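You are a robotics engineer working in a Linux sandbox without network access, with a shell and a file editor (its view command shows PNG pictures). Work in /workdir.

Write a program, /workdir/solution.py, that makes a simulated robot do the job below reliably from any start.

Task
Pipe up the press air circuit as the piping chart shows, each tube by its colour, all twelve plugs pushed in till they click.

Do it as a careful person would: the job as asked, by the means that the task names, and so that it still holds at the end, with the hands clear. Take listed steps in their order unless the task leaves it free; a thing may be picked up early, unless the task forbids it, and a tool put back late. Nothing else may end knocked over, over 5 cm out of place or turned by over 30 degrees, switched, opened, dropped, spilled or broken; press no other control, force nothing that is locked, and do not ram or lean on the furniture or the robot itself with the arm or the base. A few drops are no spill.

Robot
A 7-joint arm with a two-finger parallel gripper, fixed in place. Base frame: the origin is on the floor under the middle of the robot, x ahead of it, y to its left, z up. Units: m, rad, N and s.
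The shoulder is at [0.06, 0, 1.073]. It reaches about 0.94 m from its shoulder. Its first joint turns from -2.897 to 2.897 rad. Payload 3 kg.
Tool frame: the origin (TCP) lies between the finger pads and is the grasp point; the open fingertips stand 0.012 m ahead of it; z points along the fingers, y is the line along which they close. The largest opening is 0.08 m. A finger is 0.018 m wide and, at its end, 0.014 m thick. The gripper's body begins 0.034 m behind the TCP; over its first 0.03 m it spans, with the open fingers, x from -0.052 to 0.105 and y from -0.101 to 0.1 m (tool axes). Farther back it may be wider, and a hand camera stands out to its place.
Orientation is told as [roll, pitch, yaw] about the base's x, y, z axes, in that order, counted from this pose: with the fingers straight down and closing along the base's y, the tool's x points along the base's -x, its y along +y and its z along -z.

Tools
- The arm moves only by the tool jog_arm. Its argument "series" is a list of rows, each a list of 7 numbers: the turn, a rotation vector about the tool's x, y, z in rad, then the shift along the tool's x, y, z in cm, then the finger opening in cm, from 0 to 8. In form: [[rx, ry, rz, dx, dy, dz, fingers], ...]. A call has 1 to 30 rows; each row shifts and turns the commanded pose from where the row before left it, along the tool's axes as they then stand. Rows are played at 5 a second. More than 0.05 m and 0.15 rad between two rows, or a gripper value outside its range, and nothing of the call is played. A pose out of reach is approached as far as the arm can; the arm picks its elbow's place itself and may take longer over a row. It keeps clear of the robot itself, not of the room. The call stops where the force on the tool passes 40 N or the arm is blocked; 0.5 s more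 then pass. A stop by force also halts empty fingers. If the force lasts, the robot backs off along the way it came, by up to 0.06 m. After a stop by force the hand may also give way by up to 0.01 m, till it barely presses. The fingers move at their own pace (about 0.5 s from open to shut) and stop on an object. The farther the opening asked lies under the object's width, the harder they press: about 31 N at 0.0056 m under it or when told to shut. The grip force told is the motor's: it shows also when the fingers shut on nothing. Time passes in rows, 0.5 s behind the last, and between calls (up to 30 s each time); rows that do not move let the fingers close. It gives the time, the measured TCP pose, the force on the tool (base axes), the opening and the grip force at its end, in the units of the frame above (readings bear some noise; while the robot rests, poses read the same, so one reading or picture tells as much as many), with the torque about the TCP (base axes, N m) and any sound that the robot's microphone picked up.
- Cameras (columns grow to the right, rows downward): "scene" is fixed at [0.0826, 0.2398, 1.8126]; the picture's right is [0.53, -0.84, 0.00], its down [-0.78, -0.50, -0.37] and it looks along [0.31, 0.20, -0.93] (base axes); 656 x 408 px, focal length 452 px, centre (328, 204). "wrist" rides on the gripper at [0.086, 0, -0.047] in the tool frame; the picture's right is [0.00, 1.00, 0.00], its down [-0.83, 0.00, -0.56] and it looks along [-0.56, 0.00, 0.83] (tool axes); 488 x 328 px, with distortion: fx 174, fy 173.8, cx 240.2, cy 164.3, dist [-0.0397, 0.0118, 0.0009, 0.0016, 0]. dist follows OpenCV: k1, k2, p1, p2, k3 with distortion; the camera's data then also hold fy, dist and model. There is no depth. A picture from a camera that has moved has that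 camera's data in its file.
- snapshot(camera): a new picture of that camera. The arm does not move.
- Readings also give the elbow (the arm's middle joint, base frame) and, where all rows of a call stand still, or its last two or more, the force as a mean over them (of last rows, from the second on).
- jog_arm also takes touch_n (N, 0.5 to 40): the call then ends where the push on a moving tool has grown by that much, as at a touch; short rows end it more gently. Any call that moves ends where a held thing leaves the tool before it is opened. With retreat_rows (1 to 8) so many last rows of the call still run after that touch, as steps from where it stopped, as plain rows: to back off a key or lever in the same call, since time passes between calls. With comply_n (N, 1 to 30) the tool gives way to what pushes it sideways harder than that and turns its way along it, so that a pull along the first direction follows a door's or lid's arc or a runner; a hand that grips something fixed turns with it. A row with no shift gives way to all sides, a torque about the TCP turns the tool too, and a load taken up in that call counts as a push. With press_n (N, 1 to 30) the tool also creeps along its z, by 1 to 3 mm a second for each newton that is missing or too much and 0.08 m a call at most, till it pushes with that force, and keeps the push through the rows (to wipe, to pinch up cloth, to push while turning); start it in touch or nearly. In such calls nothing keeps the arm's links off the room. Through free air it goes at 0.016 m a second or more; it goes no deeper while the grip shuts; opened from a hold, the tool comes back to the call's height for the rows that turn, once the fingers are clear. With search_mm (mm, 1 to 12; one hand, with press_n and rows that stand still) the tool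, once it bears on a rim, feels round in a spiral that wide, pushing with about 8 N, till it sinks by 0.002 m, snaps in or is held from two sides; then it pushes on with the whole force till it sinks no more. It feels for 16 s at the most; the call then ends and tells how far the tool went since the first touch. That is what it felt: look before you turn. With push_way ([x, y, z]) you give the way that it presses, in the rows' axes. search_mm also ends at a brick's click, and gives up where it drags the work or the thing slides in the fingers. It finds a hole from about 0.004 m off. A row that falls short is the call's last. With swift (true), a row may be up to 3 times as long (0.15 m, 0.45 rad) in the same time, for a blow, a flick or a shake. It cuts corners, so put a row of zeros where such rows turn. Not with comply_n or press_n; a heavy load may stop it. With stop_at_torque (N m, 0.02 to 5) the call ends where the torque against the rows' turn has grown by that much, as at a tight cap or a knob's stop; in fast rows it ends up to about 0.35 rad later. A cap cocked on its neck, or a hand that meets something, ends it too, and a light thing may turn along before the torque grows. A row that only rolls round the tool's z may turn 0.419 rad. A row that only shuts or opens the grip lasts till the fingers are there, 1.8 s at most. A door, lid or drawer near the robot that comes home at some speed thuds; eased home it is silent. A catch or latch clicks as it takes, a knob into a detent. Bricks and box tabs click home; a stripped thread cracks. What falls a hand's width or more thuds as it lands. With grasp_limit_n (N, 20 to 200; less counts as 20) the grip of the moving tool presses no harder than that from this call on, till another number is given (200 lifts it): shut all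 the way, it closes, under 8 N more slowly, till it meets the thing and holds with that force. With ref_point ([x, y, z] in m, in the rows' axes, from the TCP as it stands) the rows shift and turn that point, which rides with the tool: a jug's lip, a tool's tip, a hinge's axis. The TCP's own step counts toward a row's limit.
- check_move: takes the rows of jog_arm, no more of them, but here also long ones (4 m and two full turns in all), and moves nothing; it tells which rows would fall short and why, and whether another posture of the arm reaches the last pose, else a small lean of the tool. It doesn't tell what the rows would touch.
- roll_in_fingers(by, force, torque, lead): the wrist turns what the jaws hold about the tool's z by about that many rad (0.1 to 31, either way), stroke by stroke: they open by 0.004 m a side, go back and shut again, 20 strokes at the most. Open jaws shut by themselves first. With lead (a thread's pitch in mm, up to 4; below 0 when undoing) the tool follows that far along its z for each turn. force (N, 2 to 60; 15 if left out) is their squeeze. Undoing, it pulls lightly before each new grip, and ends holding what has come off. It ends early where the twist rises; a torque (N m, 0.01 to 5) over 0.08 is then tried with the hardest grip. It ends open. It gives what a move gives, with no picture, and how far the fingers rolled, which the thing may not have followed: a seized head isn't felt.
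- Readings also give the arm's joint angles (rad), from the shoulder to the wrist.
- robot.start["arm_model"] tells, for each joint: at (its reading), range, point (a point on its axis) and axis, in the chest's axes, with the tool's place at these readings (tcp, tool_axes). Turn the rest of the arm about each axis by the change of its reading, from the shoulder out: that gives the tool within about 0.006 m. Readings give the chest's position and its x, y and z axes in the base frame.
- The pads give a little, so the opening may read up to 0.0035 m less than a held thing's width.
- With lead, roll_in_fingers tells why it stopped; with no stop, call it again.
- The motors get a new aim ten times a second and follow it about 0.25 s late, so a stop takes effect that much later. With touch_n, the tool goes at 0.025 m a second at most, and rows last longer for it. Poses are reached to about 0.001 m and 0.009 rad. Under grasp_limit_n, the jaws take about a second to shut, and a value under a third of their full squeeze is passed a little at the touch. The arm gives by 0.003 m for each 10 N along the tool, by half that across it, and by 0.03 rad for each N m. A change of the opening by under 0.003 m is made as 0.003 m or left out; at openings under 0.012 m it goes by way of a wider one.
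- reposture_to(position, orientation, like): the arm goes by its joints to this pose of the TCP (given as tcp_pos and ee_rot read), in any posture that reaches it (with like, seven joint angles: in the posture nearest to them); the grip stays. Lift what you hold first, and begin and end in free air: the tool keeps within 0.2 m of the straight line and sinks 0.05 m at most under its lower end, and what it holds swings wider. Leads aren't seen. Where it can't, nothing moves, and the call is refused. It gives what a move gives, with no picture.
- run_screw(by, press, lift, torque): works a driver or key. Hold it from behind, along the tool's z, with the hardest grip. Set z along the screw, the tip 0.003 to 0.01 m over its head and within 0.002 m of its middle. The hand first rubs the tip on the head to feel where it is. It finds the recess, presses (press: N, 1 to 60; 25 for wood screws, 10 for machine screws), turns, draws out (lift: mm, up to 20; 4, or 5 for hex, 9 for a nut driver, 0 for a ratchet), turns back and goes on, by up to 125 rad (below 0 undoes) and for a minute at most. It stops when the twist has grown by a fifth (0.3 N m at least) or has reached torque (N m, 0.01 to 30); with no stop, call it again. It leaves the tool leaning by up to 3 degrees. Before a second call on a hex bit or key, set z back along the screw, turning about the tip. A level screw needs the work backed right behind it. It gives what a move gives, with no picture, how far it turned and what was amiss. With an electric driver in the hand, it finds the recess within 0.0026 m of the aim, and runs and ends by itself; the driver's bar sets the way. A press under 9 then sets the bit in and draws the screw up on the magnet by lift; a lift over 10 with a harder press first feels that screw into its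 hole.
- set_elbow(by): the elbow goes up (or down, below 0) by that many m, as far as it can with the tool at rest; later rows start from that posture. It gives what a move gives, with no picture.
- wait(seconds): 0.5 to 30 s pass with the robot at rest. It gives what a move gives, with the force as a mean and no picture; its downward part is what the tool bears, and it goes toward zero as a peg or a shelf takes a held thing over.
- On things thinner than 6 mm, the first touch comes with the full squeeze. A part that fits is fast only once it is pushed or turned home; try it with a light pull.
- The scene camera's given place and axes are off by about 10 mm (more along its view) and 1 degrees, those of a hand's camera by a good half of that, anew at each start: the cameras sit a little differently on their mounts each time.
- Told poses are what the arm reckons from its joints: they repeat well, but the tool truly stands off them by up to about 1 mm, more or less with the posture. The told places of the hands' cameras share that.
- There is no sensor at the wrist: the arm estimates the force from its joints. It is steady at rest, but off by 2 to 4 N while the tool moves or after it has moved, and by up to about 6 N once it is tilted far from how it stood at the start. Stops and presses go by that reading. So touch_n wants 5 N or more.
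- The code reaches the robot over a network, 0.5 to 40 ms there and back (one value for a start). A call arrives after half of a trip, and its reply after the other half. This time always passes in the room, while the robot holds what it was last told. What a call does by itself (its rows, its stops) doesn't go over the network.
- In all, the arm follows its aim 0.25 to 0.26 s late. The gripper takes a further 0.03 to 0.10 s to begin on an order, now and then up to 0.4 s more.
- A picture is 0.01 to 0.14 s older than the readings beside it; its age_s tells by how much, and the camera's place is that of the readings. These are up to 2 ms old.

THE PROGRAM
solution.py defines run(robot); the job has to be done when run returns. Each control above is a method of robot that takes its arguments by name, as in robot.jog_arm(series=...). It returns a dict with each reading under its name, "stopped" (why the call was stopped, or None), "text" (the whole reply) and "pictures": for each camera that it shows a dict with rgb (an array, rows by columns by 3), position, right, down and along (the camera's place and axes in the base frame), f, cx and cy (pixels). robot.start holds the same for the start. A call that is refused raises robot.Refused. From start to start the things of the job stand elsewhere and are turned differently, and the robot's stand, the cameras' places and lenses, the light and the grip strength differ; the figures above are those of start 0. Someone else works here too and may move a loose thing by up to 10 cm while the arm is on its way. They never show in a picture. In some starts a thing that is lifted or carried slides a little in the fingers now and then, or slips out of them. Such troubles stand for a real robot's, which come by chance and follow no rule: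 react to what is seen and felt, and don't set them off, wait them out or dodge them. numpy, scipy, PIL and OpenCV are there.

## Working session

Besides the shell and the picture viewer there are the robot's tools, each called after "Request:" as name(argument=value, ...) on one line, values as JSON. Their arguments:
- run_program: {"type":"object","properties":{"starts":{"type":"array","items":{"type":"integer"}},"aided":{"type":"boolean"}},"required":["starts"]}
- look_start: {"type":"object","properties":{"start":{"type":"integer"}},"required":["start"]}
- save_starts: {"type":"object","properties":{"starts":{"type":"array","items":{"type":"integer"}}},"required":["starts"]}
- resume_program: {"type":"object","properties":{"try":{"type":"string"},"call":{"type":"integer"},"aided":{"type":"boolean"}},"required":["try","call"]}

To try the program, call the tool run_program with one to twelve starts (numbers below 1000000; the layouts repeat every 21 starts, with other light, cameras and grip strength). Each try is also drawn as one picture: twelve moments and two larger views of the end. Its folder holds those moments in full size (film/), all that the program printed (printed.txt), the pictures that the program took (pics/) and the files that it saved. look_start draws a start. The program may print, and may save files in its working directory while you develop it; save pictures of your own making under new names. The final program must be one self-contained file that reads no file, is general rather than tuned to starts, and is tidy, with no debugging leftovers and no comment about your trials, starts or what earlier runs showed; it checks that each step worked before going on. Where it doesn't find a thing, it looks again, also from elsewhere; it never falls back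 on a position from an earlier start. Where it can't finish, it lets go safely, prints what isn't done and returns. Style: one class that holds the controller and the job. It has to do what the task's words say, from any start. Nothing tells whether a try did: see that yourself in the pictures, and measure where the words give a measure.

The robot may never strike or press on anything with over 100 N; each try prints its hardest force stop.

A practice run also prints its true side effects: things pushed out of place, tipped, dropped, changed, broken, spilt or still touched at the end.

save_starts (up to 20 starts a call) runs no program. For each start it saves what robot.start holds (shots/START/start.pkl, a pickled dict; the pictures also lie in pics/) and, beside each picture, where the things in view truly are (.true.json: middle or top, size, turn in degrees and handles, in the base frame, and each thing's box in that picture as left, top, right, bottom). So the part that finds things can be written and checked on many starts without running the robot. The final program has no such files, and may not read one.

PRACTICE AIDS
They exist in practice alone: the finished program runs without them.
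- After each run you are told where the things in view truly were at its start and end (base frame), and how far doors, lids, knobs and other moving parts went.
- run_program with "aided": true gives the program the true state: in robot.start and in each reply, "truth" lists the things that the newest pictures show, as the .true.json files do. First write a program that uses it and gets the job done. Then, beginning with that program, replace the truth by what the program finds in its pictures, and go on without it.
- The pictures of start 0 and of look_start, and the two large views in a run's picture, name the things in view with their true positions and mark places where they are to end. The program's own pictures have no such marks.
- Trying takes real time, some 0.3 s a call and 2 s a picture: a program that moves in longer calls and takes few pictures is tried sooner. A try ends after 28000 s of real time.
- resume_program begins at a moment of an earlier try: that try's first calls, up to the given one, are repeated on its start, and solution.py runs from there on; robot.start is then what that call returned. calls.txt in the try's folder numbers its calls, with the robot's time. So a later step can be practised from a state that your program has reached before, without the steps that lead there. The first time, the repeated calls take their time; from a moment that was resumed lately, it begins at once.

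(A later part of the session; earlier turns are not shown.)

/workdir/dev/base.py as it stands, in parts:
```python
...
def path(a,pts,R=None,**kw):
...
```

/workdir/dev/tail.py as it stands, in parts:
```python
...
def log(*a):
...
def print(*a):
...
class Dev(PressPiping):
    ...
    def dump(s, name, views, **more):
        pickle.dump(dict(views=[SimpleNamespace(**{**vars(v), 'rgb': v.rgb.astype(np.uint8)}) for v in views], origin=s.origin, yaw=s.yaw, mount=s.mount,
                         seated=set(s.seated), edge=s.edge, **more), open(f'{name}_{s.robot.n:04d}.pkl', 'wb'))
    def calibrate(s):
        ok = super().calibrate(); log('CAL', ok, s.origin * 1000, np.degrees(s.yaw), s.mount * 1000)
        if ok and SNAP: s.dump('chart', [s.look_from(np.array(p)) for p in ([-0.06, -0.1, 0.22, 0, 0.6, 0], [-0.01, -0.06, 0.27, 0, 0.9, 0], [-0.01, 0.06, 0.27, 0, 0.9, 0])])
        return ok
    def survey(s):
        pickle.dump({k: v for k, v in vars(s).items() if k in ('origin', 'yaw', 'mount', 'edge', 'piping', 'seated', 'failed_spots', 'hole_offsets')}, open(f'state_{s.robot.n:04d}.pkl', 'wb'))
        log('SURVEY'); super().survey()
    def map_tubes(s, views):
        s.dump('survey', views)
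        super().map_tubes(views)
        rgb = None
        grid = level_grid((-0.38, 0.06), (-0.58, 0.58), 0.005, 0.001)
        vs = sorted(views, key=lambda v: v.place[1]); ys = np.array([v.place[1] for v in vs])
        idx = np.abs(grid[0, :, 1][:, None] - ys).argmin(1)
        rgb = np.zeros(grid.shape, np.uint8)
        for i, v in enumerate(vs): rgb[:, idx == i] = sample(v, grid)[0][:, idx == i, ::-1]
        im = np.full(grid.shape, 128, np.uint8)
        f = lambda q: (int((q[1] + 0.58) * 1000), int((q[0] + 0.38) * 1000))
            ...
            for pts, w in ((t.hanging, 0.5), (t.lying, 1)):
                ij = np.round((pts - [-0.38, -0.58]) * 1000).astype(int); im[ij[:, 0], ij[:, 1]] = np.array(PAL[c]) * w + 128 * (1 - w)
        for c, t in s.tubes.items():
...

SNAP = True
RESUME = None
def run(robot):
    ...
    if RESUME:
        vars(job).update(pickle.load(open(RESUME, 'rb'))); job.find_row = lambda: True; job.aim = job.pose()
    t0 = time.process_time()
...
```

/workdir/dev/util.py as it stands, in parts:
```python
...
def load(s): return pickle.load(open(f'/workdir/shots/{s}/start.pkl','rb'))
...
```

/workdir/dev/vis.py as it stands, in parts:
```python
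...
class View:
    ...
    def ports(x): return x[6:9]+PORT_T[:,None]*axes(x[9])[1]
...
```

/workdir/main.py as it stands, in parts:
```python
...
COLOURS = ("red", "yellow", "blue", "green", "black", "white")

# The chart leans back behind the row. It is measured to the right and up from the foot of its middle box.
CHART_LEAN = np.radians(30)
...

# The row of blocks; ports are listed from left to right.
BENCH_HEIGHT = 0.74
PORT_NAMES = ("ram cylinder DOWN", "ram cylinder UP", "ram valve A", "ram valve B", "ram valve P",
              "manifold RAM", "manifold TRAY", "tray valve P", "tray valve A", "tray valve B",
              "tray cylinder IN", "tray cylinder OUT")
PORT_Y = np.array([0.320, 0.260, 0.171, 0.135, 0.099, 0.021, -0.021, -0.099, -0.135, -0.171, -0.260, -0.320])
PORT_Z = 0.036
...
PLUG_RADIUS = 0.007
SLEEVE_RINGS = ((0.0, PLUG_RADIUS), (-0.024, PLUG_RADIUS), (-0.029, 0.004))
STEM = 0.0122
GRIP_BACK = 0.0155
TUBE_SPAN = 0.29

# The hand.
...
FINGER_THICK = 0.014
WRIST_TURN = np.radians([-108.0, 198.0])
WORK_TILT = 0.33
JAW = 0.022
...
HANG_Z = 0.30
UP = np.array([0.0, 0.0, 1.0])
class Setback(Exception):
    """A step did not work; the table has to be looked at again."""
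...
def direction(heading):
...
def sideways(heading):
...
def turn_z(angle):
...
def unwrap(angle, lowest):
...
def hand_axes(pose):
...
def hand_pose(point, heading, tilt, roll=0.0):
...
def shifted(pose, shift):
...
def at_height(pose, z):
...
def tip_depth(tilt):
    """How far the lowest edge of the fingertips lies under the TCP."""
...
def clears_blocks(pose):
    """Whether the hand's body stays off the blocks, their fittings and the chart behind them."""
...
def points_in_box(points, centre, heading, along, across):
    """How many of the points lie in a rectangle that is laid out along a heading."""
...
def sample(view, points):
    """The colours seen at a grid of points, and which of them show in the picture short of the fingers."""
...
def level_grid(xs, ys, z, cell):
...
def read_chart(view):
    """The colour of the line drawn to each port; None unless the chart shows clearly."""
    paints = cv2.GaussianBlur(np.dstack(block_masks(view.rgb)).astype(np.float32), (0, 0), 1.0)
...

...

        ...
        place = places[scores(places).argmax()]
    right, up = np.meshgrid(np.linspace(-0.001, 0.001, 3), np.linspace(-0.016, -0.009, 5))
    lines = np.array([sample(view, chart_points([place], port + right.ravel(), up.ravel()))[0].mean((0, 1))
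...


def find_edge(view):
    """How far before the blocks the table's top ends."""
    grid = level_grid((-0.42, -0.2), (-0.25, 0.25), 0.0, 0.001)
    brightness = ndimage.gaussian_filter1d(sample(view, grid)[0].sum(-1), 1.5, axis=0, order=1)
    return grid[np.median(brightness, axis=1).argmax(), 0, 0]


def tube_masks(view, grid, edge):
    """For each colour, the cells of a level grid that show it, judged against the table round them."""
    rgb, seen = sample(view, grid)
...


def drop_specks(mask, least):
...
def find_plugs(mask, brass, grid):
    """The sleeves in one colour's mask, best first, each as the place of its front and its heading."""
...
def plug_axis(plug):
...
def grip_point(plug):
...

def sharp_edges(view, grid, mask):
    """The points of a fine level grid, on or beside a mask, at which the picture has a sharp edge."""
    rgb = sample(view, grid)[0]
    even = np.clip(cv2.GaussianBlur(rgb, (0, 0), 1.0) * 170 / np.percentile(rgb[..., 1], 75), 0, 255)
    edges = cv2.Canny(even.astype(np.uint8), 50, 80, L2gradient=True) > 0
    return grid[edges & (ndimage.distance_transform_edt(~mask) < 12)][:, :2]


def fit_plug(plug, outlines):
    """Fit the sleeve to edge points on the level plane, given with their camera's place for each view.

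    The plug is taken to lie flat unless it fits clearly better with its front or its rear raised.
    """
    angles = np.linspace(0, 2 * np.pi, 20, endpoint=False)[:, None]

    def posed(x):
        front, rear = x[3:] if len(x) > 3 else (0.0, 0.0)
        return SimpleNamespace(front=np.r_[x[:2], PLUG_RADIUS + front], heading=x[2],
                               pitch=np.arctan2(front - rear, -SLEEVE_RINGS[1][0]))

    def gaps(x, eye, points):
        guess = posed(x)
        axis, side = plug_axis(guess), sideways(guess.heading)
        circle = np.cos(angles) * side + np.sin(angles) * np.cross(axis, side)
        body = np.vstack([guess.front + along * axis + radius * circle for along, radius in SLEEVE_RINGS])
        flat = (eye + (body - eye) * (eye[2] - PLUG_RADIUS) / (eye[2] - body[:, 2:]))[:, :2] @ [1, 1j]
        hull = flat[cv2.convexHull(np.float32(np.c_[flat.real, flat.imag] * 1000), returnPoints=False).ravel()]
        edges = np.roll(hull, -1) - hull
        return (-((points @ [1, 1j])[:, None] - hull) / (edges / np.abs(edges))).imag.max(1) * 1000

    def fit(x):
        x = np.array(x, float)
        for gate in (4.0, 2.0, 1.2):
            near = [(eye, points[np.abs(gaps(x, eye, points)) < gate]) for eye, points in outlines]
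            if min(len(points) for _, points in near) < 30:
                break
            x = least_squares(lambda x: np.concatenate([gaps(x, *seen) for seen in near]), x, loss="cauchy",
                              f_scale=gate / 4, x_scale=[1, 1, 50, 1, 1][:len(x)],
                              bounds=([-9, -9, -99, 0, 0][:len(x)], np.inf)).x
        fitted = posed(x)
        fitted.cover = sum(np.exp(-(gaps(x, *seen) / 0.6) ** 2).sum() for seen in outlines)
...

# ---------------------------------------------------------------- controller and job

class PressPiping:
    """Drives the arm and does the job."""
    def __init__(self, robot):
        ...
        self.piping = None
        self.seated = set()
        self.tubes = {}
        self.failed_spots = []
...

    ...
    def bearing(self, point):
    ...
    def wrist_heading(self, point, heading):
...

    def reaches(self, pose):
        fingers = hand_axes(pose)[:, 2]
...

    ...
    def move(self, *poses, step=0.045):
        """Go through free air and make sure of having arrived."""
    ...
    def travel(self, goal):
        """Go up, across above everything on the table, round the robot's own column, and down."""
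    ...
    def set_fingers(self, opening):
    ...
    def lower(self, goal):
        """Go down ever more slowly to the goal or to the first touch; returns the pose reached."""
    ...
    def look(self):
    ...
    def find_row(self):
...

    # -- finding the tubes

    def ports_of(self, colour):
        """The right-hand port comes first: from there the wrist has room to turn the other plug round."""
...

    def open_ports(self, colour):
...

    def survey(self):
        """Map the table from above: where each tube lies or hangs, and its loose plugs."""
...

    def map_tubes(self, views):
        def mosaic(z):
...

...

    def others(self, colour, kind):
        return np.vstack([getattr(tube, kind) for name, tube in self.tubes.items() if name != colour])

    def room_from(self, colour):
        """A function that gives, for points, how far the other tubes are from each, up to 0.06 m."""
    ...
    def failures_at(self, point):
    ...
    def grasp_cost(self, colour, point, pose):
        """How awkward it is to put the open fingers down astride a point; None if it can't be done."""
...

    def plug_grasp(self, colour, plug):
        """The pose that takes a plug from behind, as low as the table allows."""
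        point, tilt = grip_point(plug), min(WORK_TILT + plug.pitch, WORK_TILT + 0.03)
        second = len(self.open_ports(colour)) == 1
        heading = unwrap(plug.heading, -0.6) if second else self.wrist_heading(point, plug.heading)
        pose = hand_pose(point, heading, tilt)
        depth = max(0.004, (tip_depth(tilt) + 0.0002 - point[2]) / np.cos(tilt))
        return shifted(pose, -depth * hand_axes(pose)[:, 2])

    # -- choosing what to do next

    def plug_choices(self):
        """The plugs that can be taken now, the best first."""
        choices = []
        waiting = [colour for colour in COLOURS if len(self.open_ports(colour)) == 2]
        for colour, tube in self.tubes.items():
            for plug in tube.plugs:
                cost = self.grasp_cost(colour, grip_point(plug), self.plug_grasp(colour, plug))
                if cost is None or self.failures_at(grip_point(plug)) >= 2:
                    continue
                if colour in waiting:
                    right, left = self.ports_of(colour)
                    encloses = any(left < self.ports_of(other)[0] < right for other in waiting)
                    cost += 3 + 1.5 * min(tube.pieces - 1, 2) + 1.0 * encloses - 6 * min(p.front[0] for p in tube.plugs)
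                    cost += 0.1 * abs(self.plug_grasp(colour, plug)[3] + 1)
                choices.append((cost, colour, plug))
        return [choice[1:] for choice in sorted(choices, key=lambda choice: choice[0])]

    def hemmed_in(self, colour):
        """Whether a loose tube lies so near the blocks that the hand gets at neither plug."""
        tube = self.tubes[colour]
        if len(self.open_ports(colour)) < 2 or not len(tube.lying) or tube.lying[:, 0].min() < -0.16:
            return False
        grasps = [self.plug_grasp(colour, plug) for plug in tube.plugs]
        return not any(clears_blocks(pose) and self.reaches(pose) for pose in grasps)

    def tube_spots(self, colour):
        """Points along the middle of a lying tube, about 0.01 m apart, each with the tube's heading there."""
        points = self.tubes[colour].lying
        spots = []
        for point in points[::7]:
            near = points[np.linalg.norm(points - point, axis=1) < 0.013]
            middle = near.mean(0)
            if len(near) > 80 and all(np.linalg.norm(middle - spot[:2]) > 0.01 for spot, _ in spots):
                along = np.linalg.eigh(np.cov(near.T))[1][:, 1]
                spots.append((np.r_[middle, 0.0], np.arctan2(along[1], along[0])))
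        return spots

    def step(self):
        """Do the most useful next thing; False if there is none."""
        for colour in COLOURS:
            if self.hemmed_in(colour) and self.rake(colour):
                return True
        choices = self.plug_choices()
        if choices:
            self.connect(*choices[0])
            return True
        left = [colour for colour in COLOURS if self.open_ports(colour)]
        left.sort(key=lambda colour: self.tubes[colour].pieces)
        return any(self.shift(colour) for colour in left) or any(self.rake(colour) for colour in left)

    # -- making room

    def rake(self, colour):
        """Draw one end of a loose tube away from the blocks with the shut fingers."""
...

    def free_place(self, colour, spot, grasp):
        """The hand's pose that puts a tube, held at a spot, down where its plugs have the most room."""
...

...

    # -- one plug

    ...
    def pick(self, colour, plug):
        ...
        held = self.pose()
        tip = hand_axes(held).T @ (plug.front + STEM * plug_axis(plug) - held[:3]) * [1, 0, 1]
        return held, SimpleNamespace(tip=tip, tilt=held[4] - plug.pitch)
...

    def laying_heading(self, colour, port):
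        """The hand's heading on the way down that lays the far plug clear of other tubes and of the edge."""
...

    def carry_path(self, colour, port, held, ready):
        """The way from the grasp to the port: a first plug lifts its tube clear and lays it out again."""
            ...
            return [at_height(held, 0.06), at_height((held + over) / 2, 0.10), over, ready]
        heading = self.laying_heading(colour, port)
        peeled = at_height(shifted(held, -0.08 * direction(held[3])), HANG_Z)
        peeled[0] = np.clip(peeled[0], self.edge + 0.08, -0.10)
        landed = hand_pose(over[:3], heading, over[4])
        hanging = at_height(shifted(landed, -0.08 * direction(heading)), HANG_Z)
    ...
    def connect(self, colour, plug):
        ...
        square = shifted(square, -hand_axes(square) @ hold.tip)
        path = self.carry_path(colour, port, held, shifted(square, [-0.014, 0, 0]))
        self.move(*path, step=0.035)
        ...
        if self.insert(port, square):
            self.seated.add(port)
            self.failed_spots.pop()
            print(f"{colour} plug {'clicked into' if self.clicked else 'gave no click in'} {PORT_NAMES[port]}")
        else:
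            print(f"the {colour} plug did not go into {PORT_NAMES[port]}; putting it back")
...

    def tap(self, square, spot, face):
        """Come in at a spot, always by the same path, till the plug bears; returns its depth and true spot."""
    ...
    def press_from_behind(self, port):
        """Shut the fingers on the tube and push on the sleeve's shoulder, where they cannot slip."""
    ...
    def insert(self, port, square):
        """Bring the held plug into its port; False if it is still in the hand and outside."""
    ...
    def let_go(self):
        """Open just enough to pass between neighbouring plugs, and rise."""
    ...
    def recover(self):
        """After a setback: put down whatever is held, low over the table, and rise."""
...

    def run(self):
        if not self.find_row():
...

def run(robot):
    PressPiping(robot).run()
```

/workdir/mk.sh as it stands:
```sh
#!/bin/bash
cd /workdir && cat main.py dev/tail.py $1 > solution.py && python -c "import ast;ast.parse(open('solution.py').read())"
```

View /workdir/v/a.png

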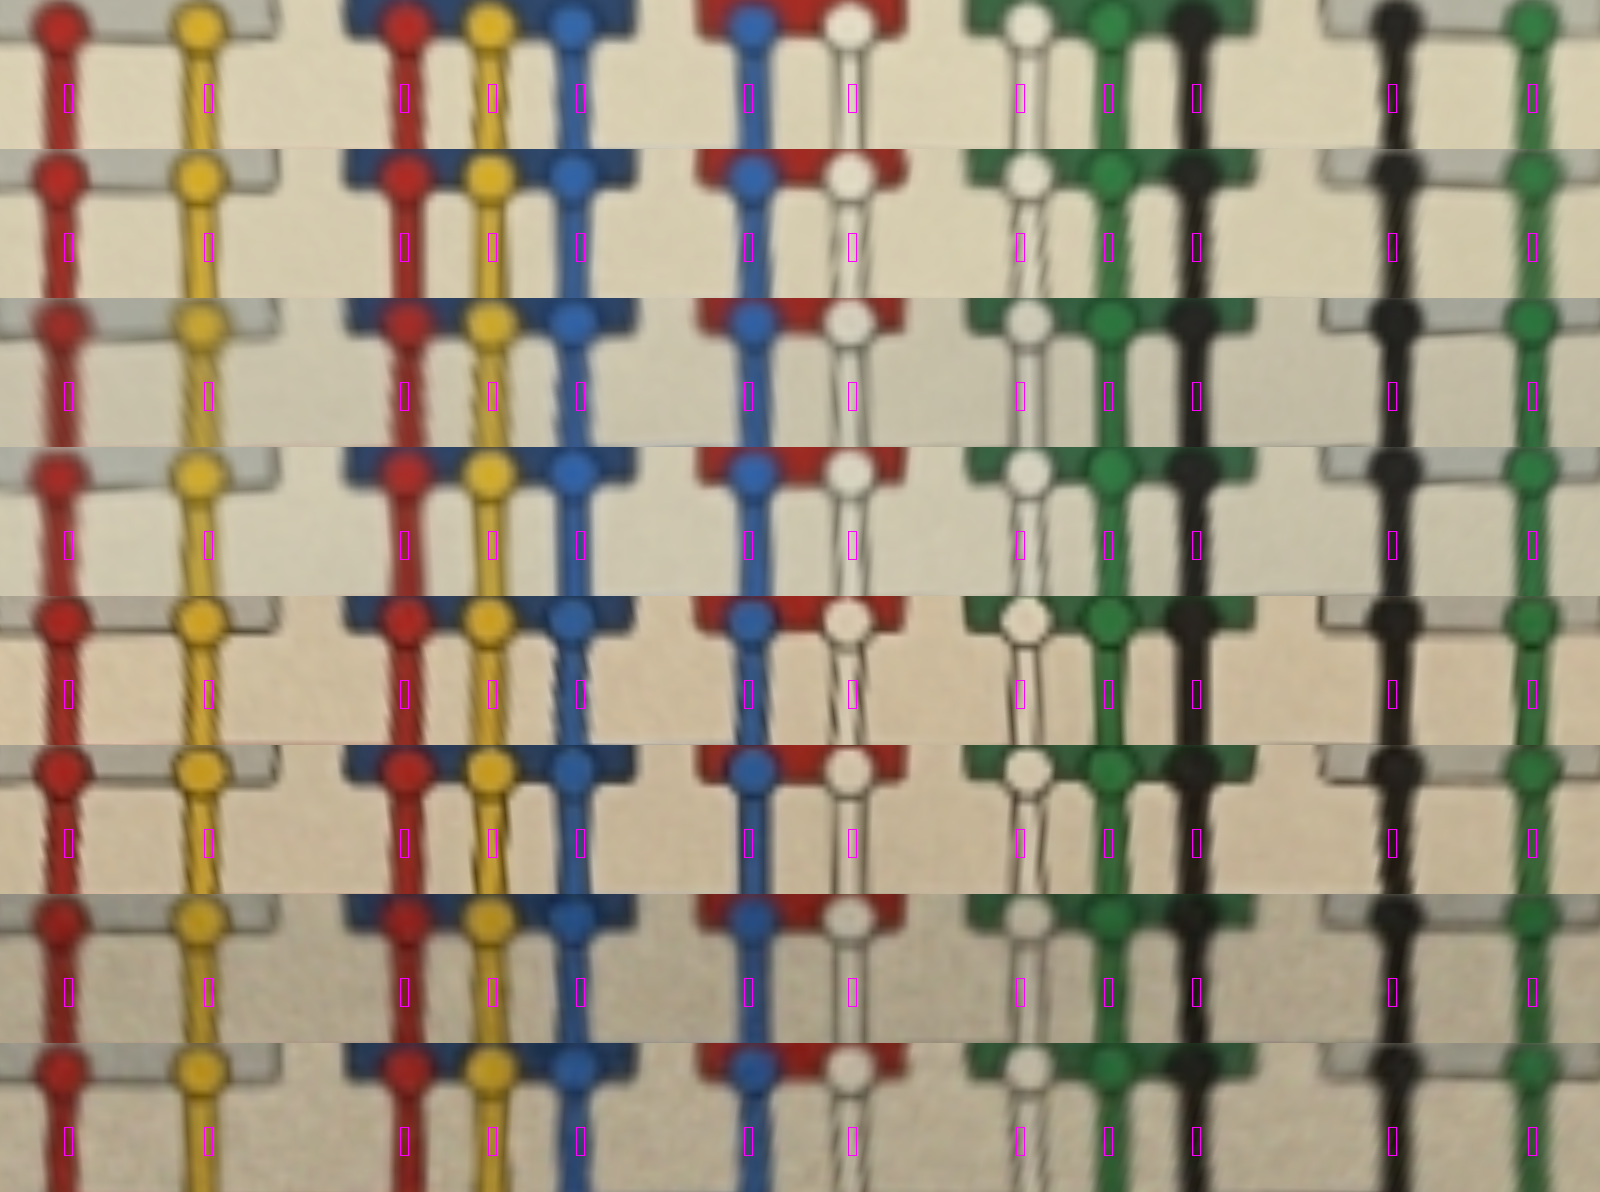

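```bash
cd /workdir && python - <<'E'
s=open('main.py').read()
def sub(a,b,new):
    global s
    i=s.index(a); j=s.index(b,i); s=s[:i]+new+s[j:]
def rep(a,b):
    global s
    assert a in s,a
    s=s.replace(a,b)
# chart
sub("# The chart leans","# The row of blocks",'''# The chart leans back behind the row. It is measured to the right and up from the middle of its line of ports.
CHART_LEAN = np.radians(30)
CHART_Z = 0.152
CHART_BOXES = ((-0.113, -0.041), (-0.026, 0.026), (0.041, 0.113))
CHART_BOX_HEIGHT = 0.082
CHART_PORTS = np.array([-184, -149.5, -98, -77.5, -57, -12, 12, 57, 77.5, 98, 149.5, 184]) / 1000
CHART_INKS = np.array([[0.75, 0.25, 0.24], [0.95, 0.82, 0.32], [0.3, 0.5, 0.85],
                       [0.28, 0.6, 0.38], [0.2, 0.2, 0.2], [1.0, 1.0, 1.05]])

''')
rep("np.linspace(-0.001, 0.001, 3), np.linspace(-0.016, -0.009, 5))","np.linspace(-0.002, 0.002, 3), np.linspace(-0.002, 0.002, 3))")
rep("The colour of the line drawn to each port;","The colour in which each port is drawn;")
rep("TUBE_SPAN = 0.29\n",'''
# How a tube comes to lie once its first plug is in: the far plug's grip point from the port, and its heading.
TUBE_SPAN = 0.29
LAYING_HEADING = np.radians(-56)
TAIL_PLACE = np.array([-0.267, 0.13, 0.0])
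TAIL_HEADING = np.radians(138)
''')
rep("WRIST_TURN = np.radians([-108.0, 198.0])","WRIST_TURN = np.radians([-110.0, 200.0])")
sub("def find_edge(","def tube_masks(",'''def find_edge(view):
    """How far before the blocks the table's top ends."""
    grid = level_grid((-0.42, -0.2), (-0.25, 0.25), 0.0, 0.001)
    rgb, seen = sample(view, grid)
    rise = ndimage.gaussian_filter1d(rgb.sum(-1), 1.5, axis=0, order=1) * ndimage.binary_erosion(seen, iterations=6)
    return grid[np.median(rise, axis=1).argmax(), 0, 0]


''')
sub("def sharp_edges(","# ---------------------------------------------------------------- controller",'''def sharp_edges(view, grid, mask):
    """The points of a fine level grid, on or beside a mask, at which the picture has a sharp edge."""
    rgb = sample(view, grid)[0]
    even = np.clip(cv2.GaussianBlur(rgb, (0, 0), 1.0) * 170 / np.percentile(rgb[..., 1], 75), 0, 255)
    edges = cv2.Canny(even.astype(np.uint8), 50, 80, L2gradient=True) > 0
    return grid[edges & (ndimage.distance_transform_edt(~mask) < 12)]


def outline_gaps(plug, eye, points):
    """How many millimetres points of a level plane lie outside the sleeve's outline, as seen from the eye."""
    if not len(points):
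        return np.zeros(0)
    axis, side = plug_axis(plug), sideways(plug.heading)
    angles = np.linspace(0, 2 * np.pi, 20, endpoint=False)[:, None]
    circle = np.cos(angles) * side + np.sin(angles) * np.cross(axis, side)
    body = np.vstack([plug.front + along * axis + radius * circle for along, radius in SLEEVE_RINGS])
    flat = 1000 * (eye + (body - eye) * (eye[2] - points[0, 2]) / (eye[2] - body[:, 2:]))[:, :2]
    hull = flat[cv2.convexHull(np.float32(flat), returnPoints=False).ravel()] @ [1, 1j]
    sides = np.roll(hull, -1) - hull
    return (-(1000 * points[:, :2] @ [[1], [1j]] - hull) / (sides / np.abs(sides))).imag.max(1)


def outline_cover(plug, outlines):
    return sum(np.exp(-(outline_gaps(plug, *outline) / 0.6) ** 2).sum() for outline in outlines)


def fit_plug(plug, outlines):
    """Fit the sleeve to edge points, given with their camera's place for each view.

    The plug is taken to lie flat unless it fits clearly better with its front or its rear raised.
    """
    def posed(x):
        front, rear = x[3:] if len(x) > 3 else (0.0, 0.0)
        return SimpleNamespace(front=np.r_[x[:2], PLUG_RADIUS + front], heading=x[2],
                               pitch=np.arctan2(front - rear, -SLEEVE_RINGS[1][0]))

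    def fit(*lifts):
        eye = outlines[0][0]
        x = np.r_[(plug.front + (eye - plug.front) * sum(lifts[:1]) / eye[2])[:2], plug.heading, lifts]
        for gate in (4.0, 2.0, 1.2):
            near = [(eye, points[np.abs(outline_gaps(posed(x), eye, points)) < gate]) for eye, points in outlines]
            if min(len(points) for _, points in near) < 30:
                break
            x = least_squares(lambda x: np.concatenate([outline_gaps(posed(x), *outline) for outline in near]), x,
                              loss="cauchy", f_scale=gate / 4, x_scale=[1, 1, 50, 1, 1][:len(x)],
                              bounds=([-9, -9, -99, 0, 0][:len(x)], np.inf)).x
        fitted = posed(x)
        fitted.cover = outline_cover(fitted, outlines)
        return fitted

    flat = fit()
    raised = max((fit(*lifts) for lifts in ((0.0005, 0.002), (0.006, 0.006), (0.006, 0.001), (0.001, 0.006), (0.014, 0.014))),
                 key=lambda fitted: fitted.cover)
    return raised if raised.cover > 1.15 * flat.cover else flat


def port_gap(view, port, colour, edge):
    """How far the sleeve stands off its port; None if no plug of that colour is in it."""
    grid = level_grid((-0.11, 0.0), PORT_Y[port] + np.array([-0.05, 0.05]), PORT_Z, 0.0004)
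    mask = tube_masks(view, grid, edge)[colour]
    root = (np.abs(grid[..., 0] + 0.034) < 0.008) & (np.abs(grid[..., 1] - PORT_Y[port]) < 0.002)
    outline = view.place, sharp_edges(view, grid, mask & (grid[..., 0] < -0.022))
    gaps = np.arange(-0.003, 0.0125, 0.0005)
    covers = [max(outline_cover(SimpleNamespace(front=np.array([-gap, PORT_Y[port] + aside, PORT_Z]), heading=0.0, pitch=0.0), [outline])
                  for aside in (-0.0008, 0.0, 0.0008)) for gap in gaps]
    view.debug = mask[root].mean(), max(covers), gaps[np.argmax(covers)], grid, outline[1]
    return gaps[np.argmax(covers)] if mask[root].mean() > 0.3 else None


''')
rep("        self.seated = set()\n","        self.seated = []\n        self.unclicked = set()\n        self.shifted = []\n")
rep('''    def reaches(self, pose):''','''    def within_wrist(self, point, heading):
        return np.clip(heading, *(self.bearing(point) + WRIST_TURN + [0.001, -0.001]))

    def reaches(self, pose):''')
rep('''    # -- finding the tubes
''','''    def study_chart(self):
        self.opening = 0.08
        for x, y, z in ((-0.02, 0.0, 0.27), (-0.02, 0.08, 0.26), (-0.02, -0.08, 0.26), (-0.06, 0.0, 0.29)):
            self.travel(hand_pose([x, y, z], 0.0, 0.9))
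            self.piping = read_chart(self.look())
            if self.piping:
                return True
        return False

    # -- finding the tubes
''')
sub("    def map_tubes(self, views):","    def others(",'''    def tubes_with(self, loose_ends):
        return [colour for colour in COLOURS if len(self.open_ports(colour)) == loose_ends]

    def tube_height(self, colour, points):
        """About how high a tube runs at these points: it sinks from its ports toward the table."""
        held = [port for port in self.ports_of(colour) if port in self.seated]
        if len(held) == 1:
            return np.interp(np.hypot(points[:, 0], points[:, 1] - PORT_Y[held[0]]), (0.05, 0.2), (PORT_Z, 0.005))
        return np.full(len(points), 0.03 if held else 0.005)

    def map_tubes(self, views):
        grid = level_grid((-0.38, 0.0), (-0.58, 0.58), 0.005, 0.001)
        eyes = np.array([view.place for view in views])

        def nearest_view(points):
            return np.abs(points[..., 1:2] - eyes[:, 1]).argmin(-1)

        layers = [tube_masks(view, grid, self.edge) for view in views]
        mosaic = {name: np.choose(nearest_view(grid), [layer[name] for layer in layers]) for name in layers[0]}
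        overhead = ndimage.binary_dilation(
            np.any([mosaic[colour] & (colour not in self.tubes_with(2)) for colour in COLOURS], 0), iterations=4)
        for colour in COLOURS:
            points = [level_grid((-0.06, 0.0), PORT_Y[port] + np.array([-0.003, 0.003]), PORT_Z, 0.001).reshape(-1, 3)
                      for port in self.ports_of(colour) if port in self.seated]
            for index, (eye, layer) in enumerate(zip(eyes, layers)):
                flat = true = grid[drop_specks(layer[colour], 80)]
                for _ in range(2):
                    true = eye + (flat - eye) * ((eye[2] - self.tube_height(colour, true)) / (eye[2] - flat[:, 2]))[:, None]
                points.append(true[nearest_view(true) == index])
            points, loose_ends = np.vstack(points), len(self.open_ports(colour))
            points = points[points[:, 0] > (-1.0 if loose_ends else -0.2)]
            mask = drop_specks(mosaic[colour], 80)
            pieces = np.bincount(ndimage.label(mask | overhead, np.ones((3, 3)))[0][mask])
            plugs = find_plugs(mask & (grid[..., 0] < (-1.0, -0.07, 0.0)[loose_ends]), mosaic["brass"], grid)
            self.tubes[colour] = SimpleNamespace(
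                points=points, lying=points[points[:, 2] < 0.013, :2], hanging=points[points[:, 2] >= 0.013, :2],
                pieces=int(np.sum(pieces > 150)), plugs=plugs[:loose_ends])

''')
sub("    def plug_grasp(","    def hemmed_in(",'''    def plug_grasp(self, colour, plug):
        """The pose that takes a plug from behind, as low as the table allows.

        At the end of the wrist's range the hand may stand a little askew: the fingers turn the plug as they shut.
        """
        point, tilt = grip_point(plug), min(WORK_TILT + plug.pitch, WORK_TILT + 0.03)
        second = len(self.open_ports(colour)) == 1
        heading = unwrap(plug.heading, -0.6) if second else self.wrist_heading(point, plug.heading)
        pose = hand_pose(point, heading + np.clip(self.within_wrist(point, heading) * 0.98 - heading, -0.25, 0.25)
                         * (self.within_wrist(point, heading * 1.02) != heading * 1.02), tilt)
        depth = max(0.004, (tip_depth(tilt) + 0.0002 - point[2]) / np.cos(tilt))
        return shifted(pose, -depth * hand_axes(pose)[:, 2])

    # -- choosing what to do next

    def starting_cost(self, colour):
        """How ill it suits to begin with a tube: better one that lies on top, near the blocks, with room for its tail."""
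        tube, (right, left) = self.tubes[colour], self.ports_of(colour)
        encloses = any(left < self.ports_of(other)[0] < right for other in self.tubes_with(2))
        tail = TAIL_PLACE + [0.0, PORT_Y[right], 0.0]
        crowded = points_in_box(self.others(colour, "lying"), tail, TAIL_HEADING, (-0.03, 0.03), 0.03) > 8
        return 2.0 * min(tube.pieces - 1, 2) + 1.5 * crowded + 0.5 * encloses - 8 * tube.lying[:, 0].min()

    def take(self, *colours):
        """Connect the handiest loose plug of these colours; False if none can be taken."""
        choices = []
        for colour in colours:
            for plug in self.tubes[colour].plugs:
                grasp = self.plug_grasp(colour, plug)
                cost = self.grasp_cost(colour, grip_point(plug), grasp)
                if cost is not None and self.failures_at(grip_point(plug)) < 2:
                    if len(self.open_ports(colour)) == 2:
                        cost += self.starting_cost(colour) + 0.1 * abs(grasp[3] - LAYING_HEADING)
                    choices.append((cost + 3 * abs(np.sin(grasp[3] - plug.heading)), colour, plug))
        if choices:
            self.connect(*min(choices, key=lambda choice: choice[0])[1:])
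        return bool(choices)

''')
sub("        pose = hand_pose(point, heading + np.clip(","        depth = max(0.004",'''        pose = hand_pose(point, np.clip(self.within_wrist(point, heading), heading - 0.25, heading + 0.25), tilt)
''')
rep("WRIST_TURN + [0.001, -0.001]","WRIST_TURN + [0.03, -0.03]")
sub("    def tube_spots(","    # -- making room",'''    def tube_spots(self, colour):
        """Points along the middle of a tube, about 0.01 m apart, each with the tube's heading there."""
        points = self.tubes[colour].points
        spots = []
        for point in points[::7]:
            near = points[np.linalg.norm((points - point)[:, :2], axis=1) < 0.013]
            middle = near.mean(0)
            if len(near) > 80 and all(np.linalg.norm(middle - spot) > 0.01 for spot, _ in spots):
                along = np.linalg.eigh(np.cov(near[:, :2].T))[1][:, 1]
                spots.append((middle, np.arctan2(along[1], along[0])))
        return spots

    def step(self):
        """Do the most useful next thing; False if there is none.

        Half-connected tubes come first, the one that was laid last before those under it.
        """
        loose = sorted(self.tubes_with(2), key=lambda colour: self.tubes[colour].pieces)
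        tails = [self.piping[port] for port in reversed(self.seated) if self.open_ports(self.piping[port])]
        return (any(self.take(colour) or self.shift(colour, 2) for colour in tails[:1])
                or any(self.rake(colour) for colour in loose if self.hemmed_in(colour))
                or self.take(*loose)
                or any(self.shift(colour, 3) for colour in loose)
                or any(self.take(colour) or self.shift(colour, 6) for colour in tails)
                or any(self.rake(colour) or self.shift(colour, 6) for colour in loose))

''')
sub("    def free_place(","    # -- one plug",'''    def tail_places(self, colour, spot, grasp):
        """Costs and hand poses that swing a half-connected tube, held at a spot, to where its plug is free."""
        room = self.room_from(colour)
        root = np.array([-0.03, PORT_Y[(set(self.ports_of(colour)) - set(self.open_ports(colour))).pop()], 0.0])
        out = (spot - root) * [1, 1, 0]
        for slant in np.radians(np.arange(12, 66, 4)):
            turn = np.pi - slant - unwrap(np.arctan2(out[1], out[0]), 0.0)
            free = room(root + np.outer([TUBE_SPAN - 0.02, TUBE_SPAN - 0.005], direction(np.pi - slant))).min()
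            goal = hand_pose(root + 0.98 * turn_z(turn) @ out + grasp[2] * UP, grasp[3] + 1.3 * turn, grasp[4])
            yield -free + 0.01 * abs(slant - 0.55) + 0.04 * (abs(turn) < 0.08), goal

    def loose_places(self, colour, spot, grasp):
        """Costs and hand poses that put a loose tube, held at a spot, down along the row with room at its ends."""
        room, points = self.room_from(colour), self.tubes[colour].points[::15]
        along = np.linalg.eigh(np.cov(points[:, :2].T))[1][:, 1]
        ends = points[[np.argmin(points[:, :2] @ along), np.argmax(points[:, :2] @ along)]]
        parallel = unwrap(2 * (np.pi / 2 - np.arctan2(along[1], along[0])), -np.pi) / 2
        for turn in parallel + np.array([-0.2, 0.0, 0.2]):
            shape, tips = ((p - spot) @ turn_z(turn).T for p in (points, ends))
            for place in level_grid((self.edge + 0.07, -0.14), (-0.36, 0.37), 0.0, 0.02).reshape(-1, 3):
                laid = tips + place
                if laid[:, 0].min() > self.edge + 0.06 and laid[:, 0].max() < -0.14 and np.abs(laid[:, 1]).max() < 0.44:
                    cost = -room(laid).sum() - room(shape + place).mean() + 0.03 * np.linalg.norm(place - spot)
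                    yield cost, hand_pose(place + grasp[2] * UP, grasp[3] + turn, grasp[4])

    def shift(self, colour, tries):
        """Take a tube wherever the fingers fit round it and lay it where its plugs are free."""
        tube, anchored, options = self.tubes[colour], len(self.open_ports(colour)) == 1, []
        if self.shifted.count((colour, anchored)) >= tries:
            return False
        for spot, heading in self.tube_spots(colour):
            if anchored:
                awry = abs(np.linalg.norm(spot - tube.points[0]) - 0.2)
            else:
                awry = np.linalg.norm(spot - tube.points.mean(0))
            for way in (heading, heading + np.pi):
                grasp = at_height(hand_pose(spot, self.wrist_heading(spot, way), 0.0), max(tip_depth(0.0) + 0.0003, spot[2] - 0.004))
                cost = self.grasp_cost(colour, spot, grasp)
                if cost is not None and self.failures_at(spot) < 2:
                    middling = abs(grasp[3] - self.bearing(spot) - WRIST_TURN.mean())
                    options.append((cost + 20 * awry + 0.2 * middling, spot, grasp))
        for _, spot, grasp in sorted(options, key=lambda option: option[0])[:8]:
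            places = (self.tail_places if anchored else self.loose_places)(colour, spot, grasp)
            goal = next((pose for _, pose in sorted(places, key=lambda place: place[0])
                         if self.reaches(pose) and clears_blocks(pose)), None)
            if goal is None:
                continue
            print(f"laying the {colour} tube where its plugs are free")
            self.shifted.append((colour, anchored))
            self.failed_spots.append(spot)
            self.opening = JAW
            self.travel(shifted(grasp, 0.022 * UP))
            self.lower(grasp)
            if self.set_fingers(0.0) < 0.002:
                raise Setback(f"the fingers missed the {colour} tube")
            lift = 0.07 if anchored else 0.13 + np.linalg.norm(spot - tube.points.mean(0))
            self.move(at_height(grasp, lift), at_height(goal, lift), shifted(goal, 0.022 * UP), step=0.03)
            self.lower(shifted(goal, 0.002 * UP))
            self.let_go()
            return True
        return False

''')
rep("tip = hand_axes(held).T @ (plug.front + STEM * plug_axis(plug) - held[:3]) * [1, 0, 1]",
    "plug.front, plug.heading = grip_point(plug), held[3]\n        tip = hand_axes(held).T @ (plug.front + (GRIP_BACK + STEM) * plug_axis(plug) - held[:3]) * [1, 0, 1]")
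sub("    def laying_heading(","    def carry_path(","")
sub("        heading = self.laying_heading(colour, port)","        landed = hand_pose",'''        heading = self.within_wrist(ready, LAYING_HEADING)
        peeled = at_height(shifted(held, -0.08 * direction(held[3])), HANG_Z)
        peeled[0] = -0.12 + 0.15 * min(np.cos(held[3]), 0.0)
''')
rep("def carry_path(self, colour, port, held, ready):","def carry_path(self, colour, held, ready):")
rep("self.carry_path(colour, port, held,","self.carry_path(colour, held,")
rep('''            self.seated.add(port)
            self.failed_spots.pop()
            print(f"{colour} plug {'clicked into' if self.clicked else 'gave no click in'} {PORT_NAMES[port]}")
''','''            self.seated.append(port)
            self.failed_spots.pop()
            self.note_click(port)
''')
rep("    def tap(self, square, spot, face):",'''    def note_click(self, port):
        print(f"{self.piping[port]} plug {'clicked into' if self.clicked else 'gave no click in'} {PORT_NAMES[port]}")
        (self.unclicked.discard if self.clicked else self.unclicked.add)(port)

    def tap(self, square, spot, face):''')
sub("    def run(self):","def run(robot):",'''    def inspect(self):
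        """Look at every plug that was put in; press home those that stand proud. True if all was well."""
        self.opening = 0.08
        gaps = {}
        for block in np.split(np.arange(12), [2, 5, 7, 10]):
            self.travel(hand_pose([-0.005, PORT_Y[block].mean(), 0.14], 0.0, 0.0))
            view = self.look()
            gaps.update({port: port_gap(view, port, self.piping[port], self.edge) for port in block if port in self.seated})
        faults = {port: gap for port, gap in gaps.items() if gap is None or gap > 0.0025}
        for port, gap in faults.items():
            if gap is None:
                print(f"the {self.piping[port]} plug has come out of {PORT_NAMES[port]}")
                self.seated.remove(port)
                continue
            self.clicked, self.opening = False, JAW
            self.travel(hand_pose([-0.05, PORT_Y[port], PORT_Z + 0.025], 0.0, 0.15))
            self.press_from_behind(port)
            self.note_click(port)
            self.let_go()
        return not faults

    def pipe_up(self):
        idle = 0
        for _ in range(70):
            try:
                if len(self.seated) < 12:
                    self.survey()
                    if self.step():
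                        continue
                idle += 1
                if (self.inspect() and len(self.seated) == 12) or idle >= 4:
                    return
            except (Setback, self.robot.Refused) as setback:
                print(f"{setback}; looking again")
                self.recover()

    def run(self):
        try:
            if not self.find_row():
                print("not done: the row of ports was not found, so no tube is connected")
            elif not self.study_chart():
                print("not done: the chart could not be read, so no tube is connected")
            else:
                self.pipe_up()
                for port in range(12):
                    if port not in self.seated or port in self.unclicked:
                        print(f"not done: no {self.piping[port]} plug has clicked into {PORT_NAMES[port]}")
            self.travel(at_height(self.pose(), 0.22))
        except (Setback, self.robot.Refused) as setback:
            print(f"stopped with {len(self.seated)} of 12 plugs in: {setback}")
            self.let_go()


''')
open('main.py','w').write(s)

s=open('dev/tail.py').read()
sub("    def laying_heading(","    def tap(",'''    def study_chart(s):
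        ok = super().study_chart(); s.dump('chart', s.views[-1:]); log('CHART', s.piping, s.views[-1].debug[:2]); return ok
    def inspect(s):
        ok = super().inspect(); s.dump('inspect', s.views[-5:], piping=s.piping); log('INSPECT', ok); return ok
    def carry_path(s, colour, held, ready):
        if len(s.open_ports(colour)) == 2: log('LAY', colour, round(ready[1], 3), -56)
        return super().carry_path(colour, held, ready)
''')
sub("        if ok and SNAP: s.dump('chart'","        return ok","")
rep("'failed_spots', 'hole_offsets')","'failed_spots', 'hole_offsets', 'shifted', 'unclicked')")
rep("seated=set(s.seated)","seated=list(s.seated)")
rep("job.find_row = lambda: True;","job.find_row = job.study_chart = lambda: True;")
rep("ij = np.round((pts - [-0.38, -0.58]) * 1000).astype(int);","ij = np.clip(np.round((pts - [-0.38, -0.58]) * 1000).astype(int), 0, [439, 1159]);")
rep("SNAP = True","SNAP = False")
rep("SNAP = False",'''_pg = port_gap
def port_gap(view, port, colour, edge):
    g = _pg(view, port, colour, edge); log('GAP', port, colour, np.array(view.debug[:3]) * [1, 1, 1000]); return g
SNAP = False''')
open('dev/tail.py','w').write(s)
E
./mk.sh; python t3.py 015 | head -22; sed -i 's/^    u,w=np.meshgrid(np.arange(-0.1.*//' t3.py; python - <<'E'
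import sys; sys.path.insert(0,'/workdir')
from main import *
import pickle,glob,time
for f in sorted(glob.glob('/workdir/runs/015_start1/survey*.pkl'))[::3]:
    d=pickle.load(open(f,'rb'))
    from dev.util import load
    J=PressPiping(SimpleNamespace(start=load(1))); J.origin=d['origin'];J.yaw=d['yaw'];J.seated=list(d['seated']);J.piping=("red", "yellow", "red", "yellow", "blue", "blue", "white", "white", "green", "black", "black", "green")
    for v in d['views']: v.rgb=v.rgb.astype(np.float32)
    t=time.time(); J.edge=find_edge(d['views'][1]); J.map_tubes(d['views']); print(round(time.time()-t,1),J.edge,{c:(t.pieces,len(t.plugs),len(t.lying),len(t.hanging)) for c,t in J.tubes.items()})
E
```

```text
015_start0/ [0.217 0.012 0.1  ] 0.55 ryrybbwwgkkg 0.6
015_start0/ [0.22  0.011 0.094] 0.52 ryrybbwwgkkg 0.4
015_start1/ [ 0.205 -0.058 -0.181] 0.55 ryrybbwwgkkg 0.4
015_start1/ [ 0.206 -0.059 -0.181] 0.56 ryrybbwwgkkg 0.4
015_start4/ [0.211 0.073 0.075] 0.57 ryrybbwwgkkg 0.4
015_start4/ [0.211 0.073 0.069] 0.56 ryrybbwwgkkg 0.6
015_start8/ [ 0.225 -0.04   0.038] 0.51 ryrybbwwgkkg 0.4
015_start8/ [ 0.225 -0.04   0.044] 0.51 ryrybbwwgkkg 0.4
[[0.811 0.244 0.239 0.02  0.015 0.016]
 [1.03  0.888 0.298 0.034 0.029 0.029]
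 [0.825 0.243 0.245 0.021 0.013 0.016]
 [1.037 0.894 0.292 0.039 0.033 0.019]
 [0.259 0.511 0.972 0.012 0.016 0.026]
 [0.264 0.503 0.961 0.012 0.02  0.027]
 [1.092 1.113 1.163 0.029 0.028 0.024]
 [1.08  1.105 1.152 0.031 0.028 0.027]
 [0.256 0.628 0.4   0.007 0.017 0.011]
 [0.199 0.205 0.208 0.009 0.007 0.012]
 [0.2   0.202 0.206 0.007 0.007 0.01 ]
 [0.265 0.598 0.392 0.007 0.018 0.009]]
1.0 -0.3259999999999999 {'red': (1, 2, 2488, 0), 'yellow': (1, 2, 2467, 0), 'blue': (1, 2, 2458, 0), 'green': (1, 2, 2485, 0), 'black': (2, 2, 2205, 0), 'white': (1, 1, 2072, 0)}
0.9 -0.3259999999999999 {'red': (1, 0, 0, 2307), 'yellow': (1, 1, 1241, 1112), 'blue': (1, 2, 2528, 0), 'green': (1, 2, 2476, 0), 'black': (2, 2, 2233, 0), 'white': (1, 1, 2050, 0)}
0.8 -0.3259999999999999 {'red': (1, 0, 0, 2197), 'yellow': (1, 0, 0, 1923), 'blue': (1, 1, 942, 1213), 'green': (1, 2, 2498, 0), 'black': (1, 1, 1120, 937), 'white': (1, 1, 1856, 0)}
0.7 -0.3269999999999999 {'red': (1, 0, 0, 2170), 'yellow': (1, 0, 0, 1893), 'blue': (1, 1, 956, 1219), 'green': (1, 0, 0, 2373), 'black': (1, 0, 0, 1715), 'white': (2, 1, 1741, 0)}
0.7 -0.3269999999999999 {'red': (1, 0, 0, 2221), 'yellow': (1, 0, 0, 1944), 'blue': (1, 1, 920, 1242), 'green': (1, 0, 0, 2327), 'black': (1, 0, 0, 1687), 'white': (1, 0, 0, 2255)}
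```

```bash
cd /workdir && python - <<'E'
s=open('main.py').read()
a=s.index("CHART_INKS"); b=s.index("# The row of blocks")
s=s[:a]+'''CHART_INKS = np.array([[0.82, 0.26, 0.26], [1.03, 0.89, 0.32], [0.28, 0.52, 0.96],
                       [0.28, 0.62, 0.41], [0.22, 0.22, 0.23], [1.08, 1.1, 1.15]])

'''+s[b:]
open('main.py','w').write(s)
E
./mk.sh && grep -n "def " main.py | wc -l && grep -n "def inspect\|def pipe_up\|def study_chart\|def take\|def shift\|def port_gap" main.py
```

```text
100
96:def shifted(pose, shift):
418:def port_gap(view, port, colour, edge):
609:    def study_chart(self):
725:    def take(self, *colours):
834:    def shift(self, colour, tries):
1055:    def inspect(self):
1076:    def pipe_up(self):
```

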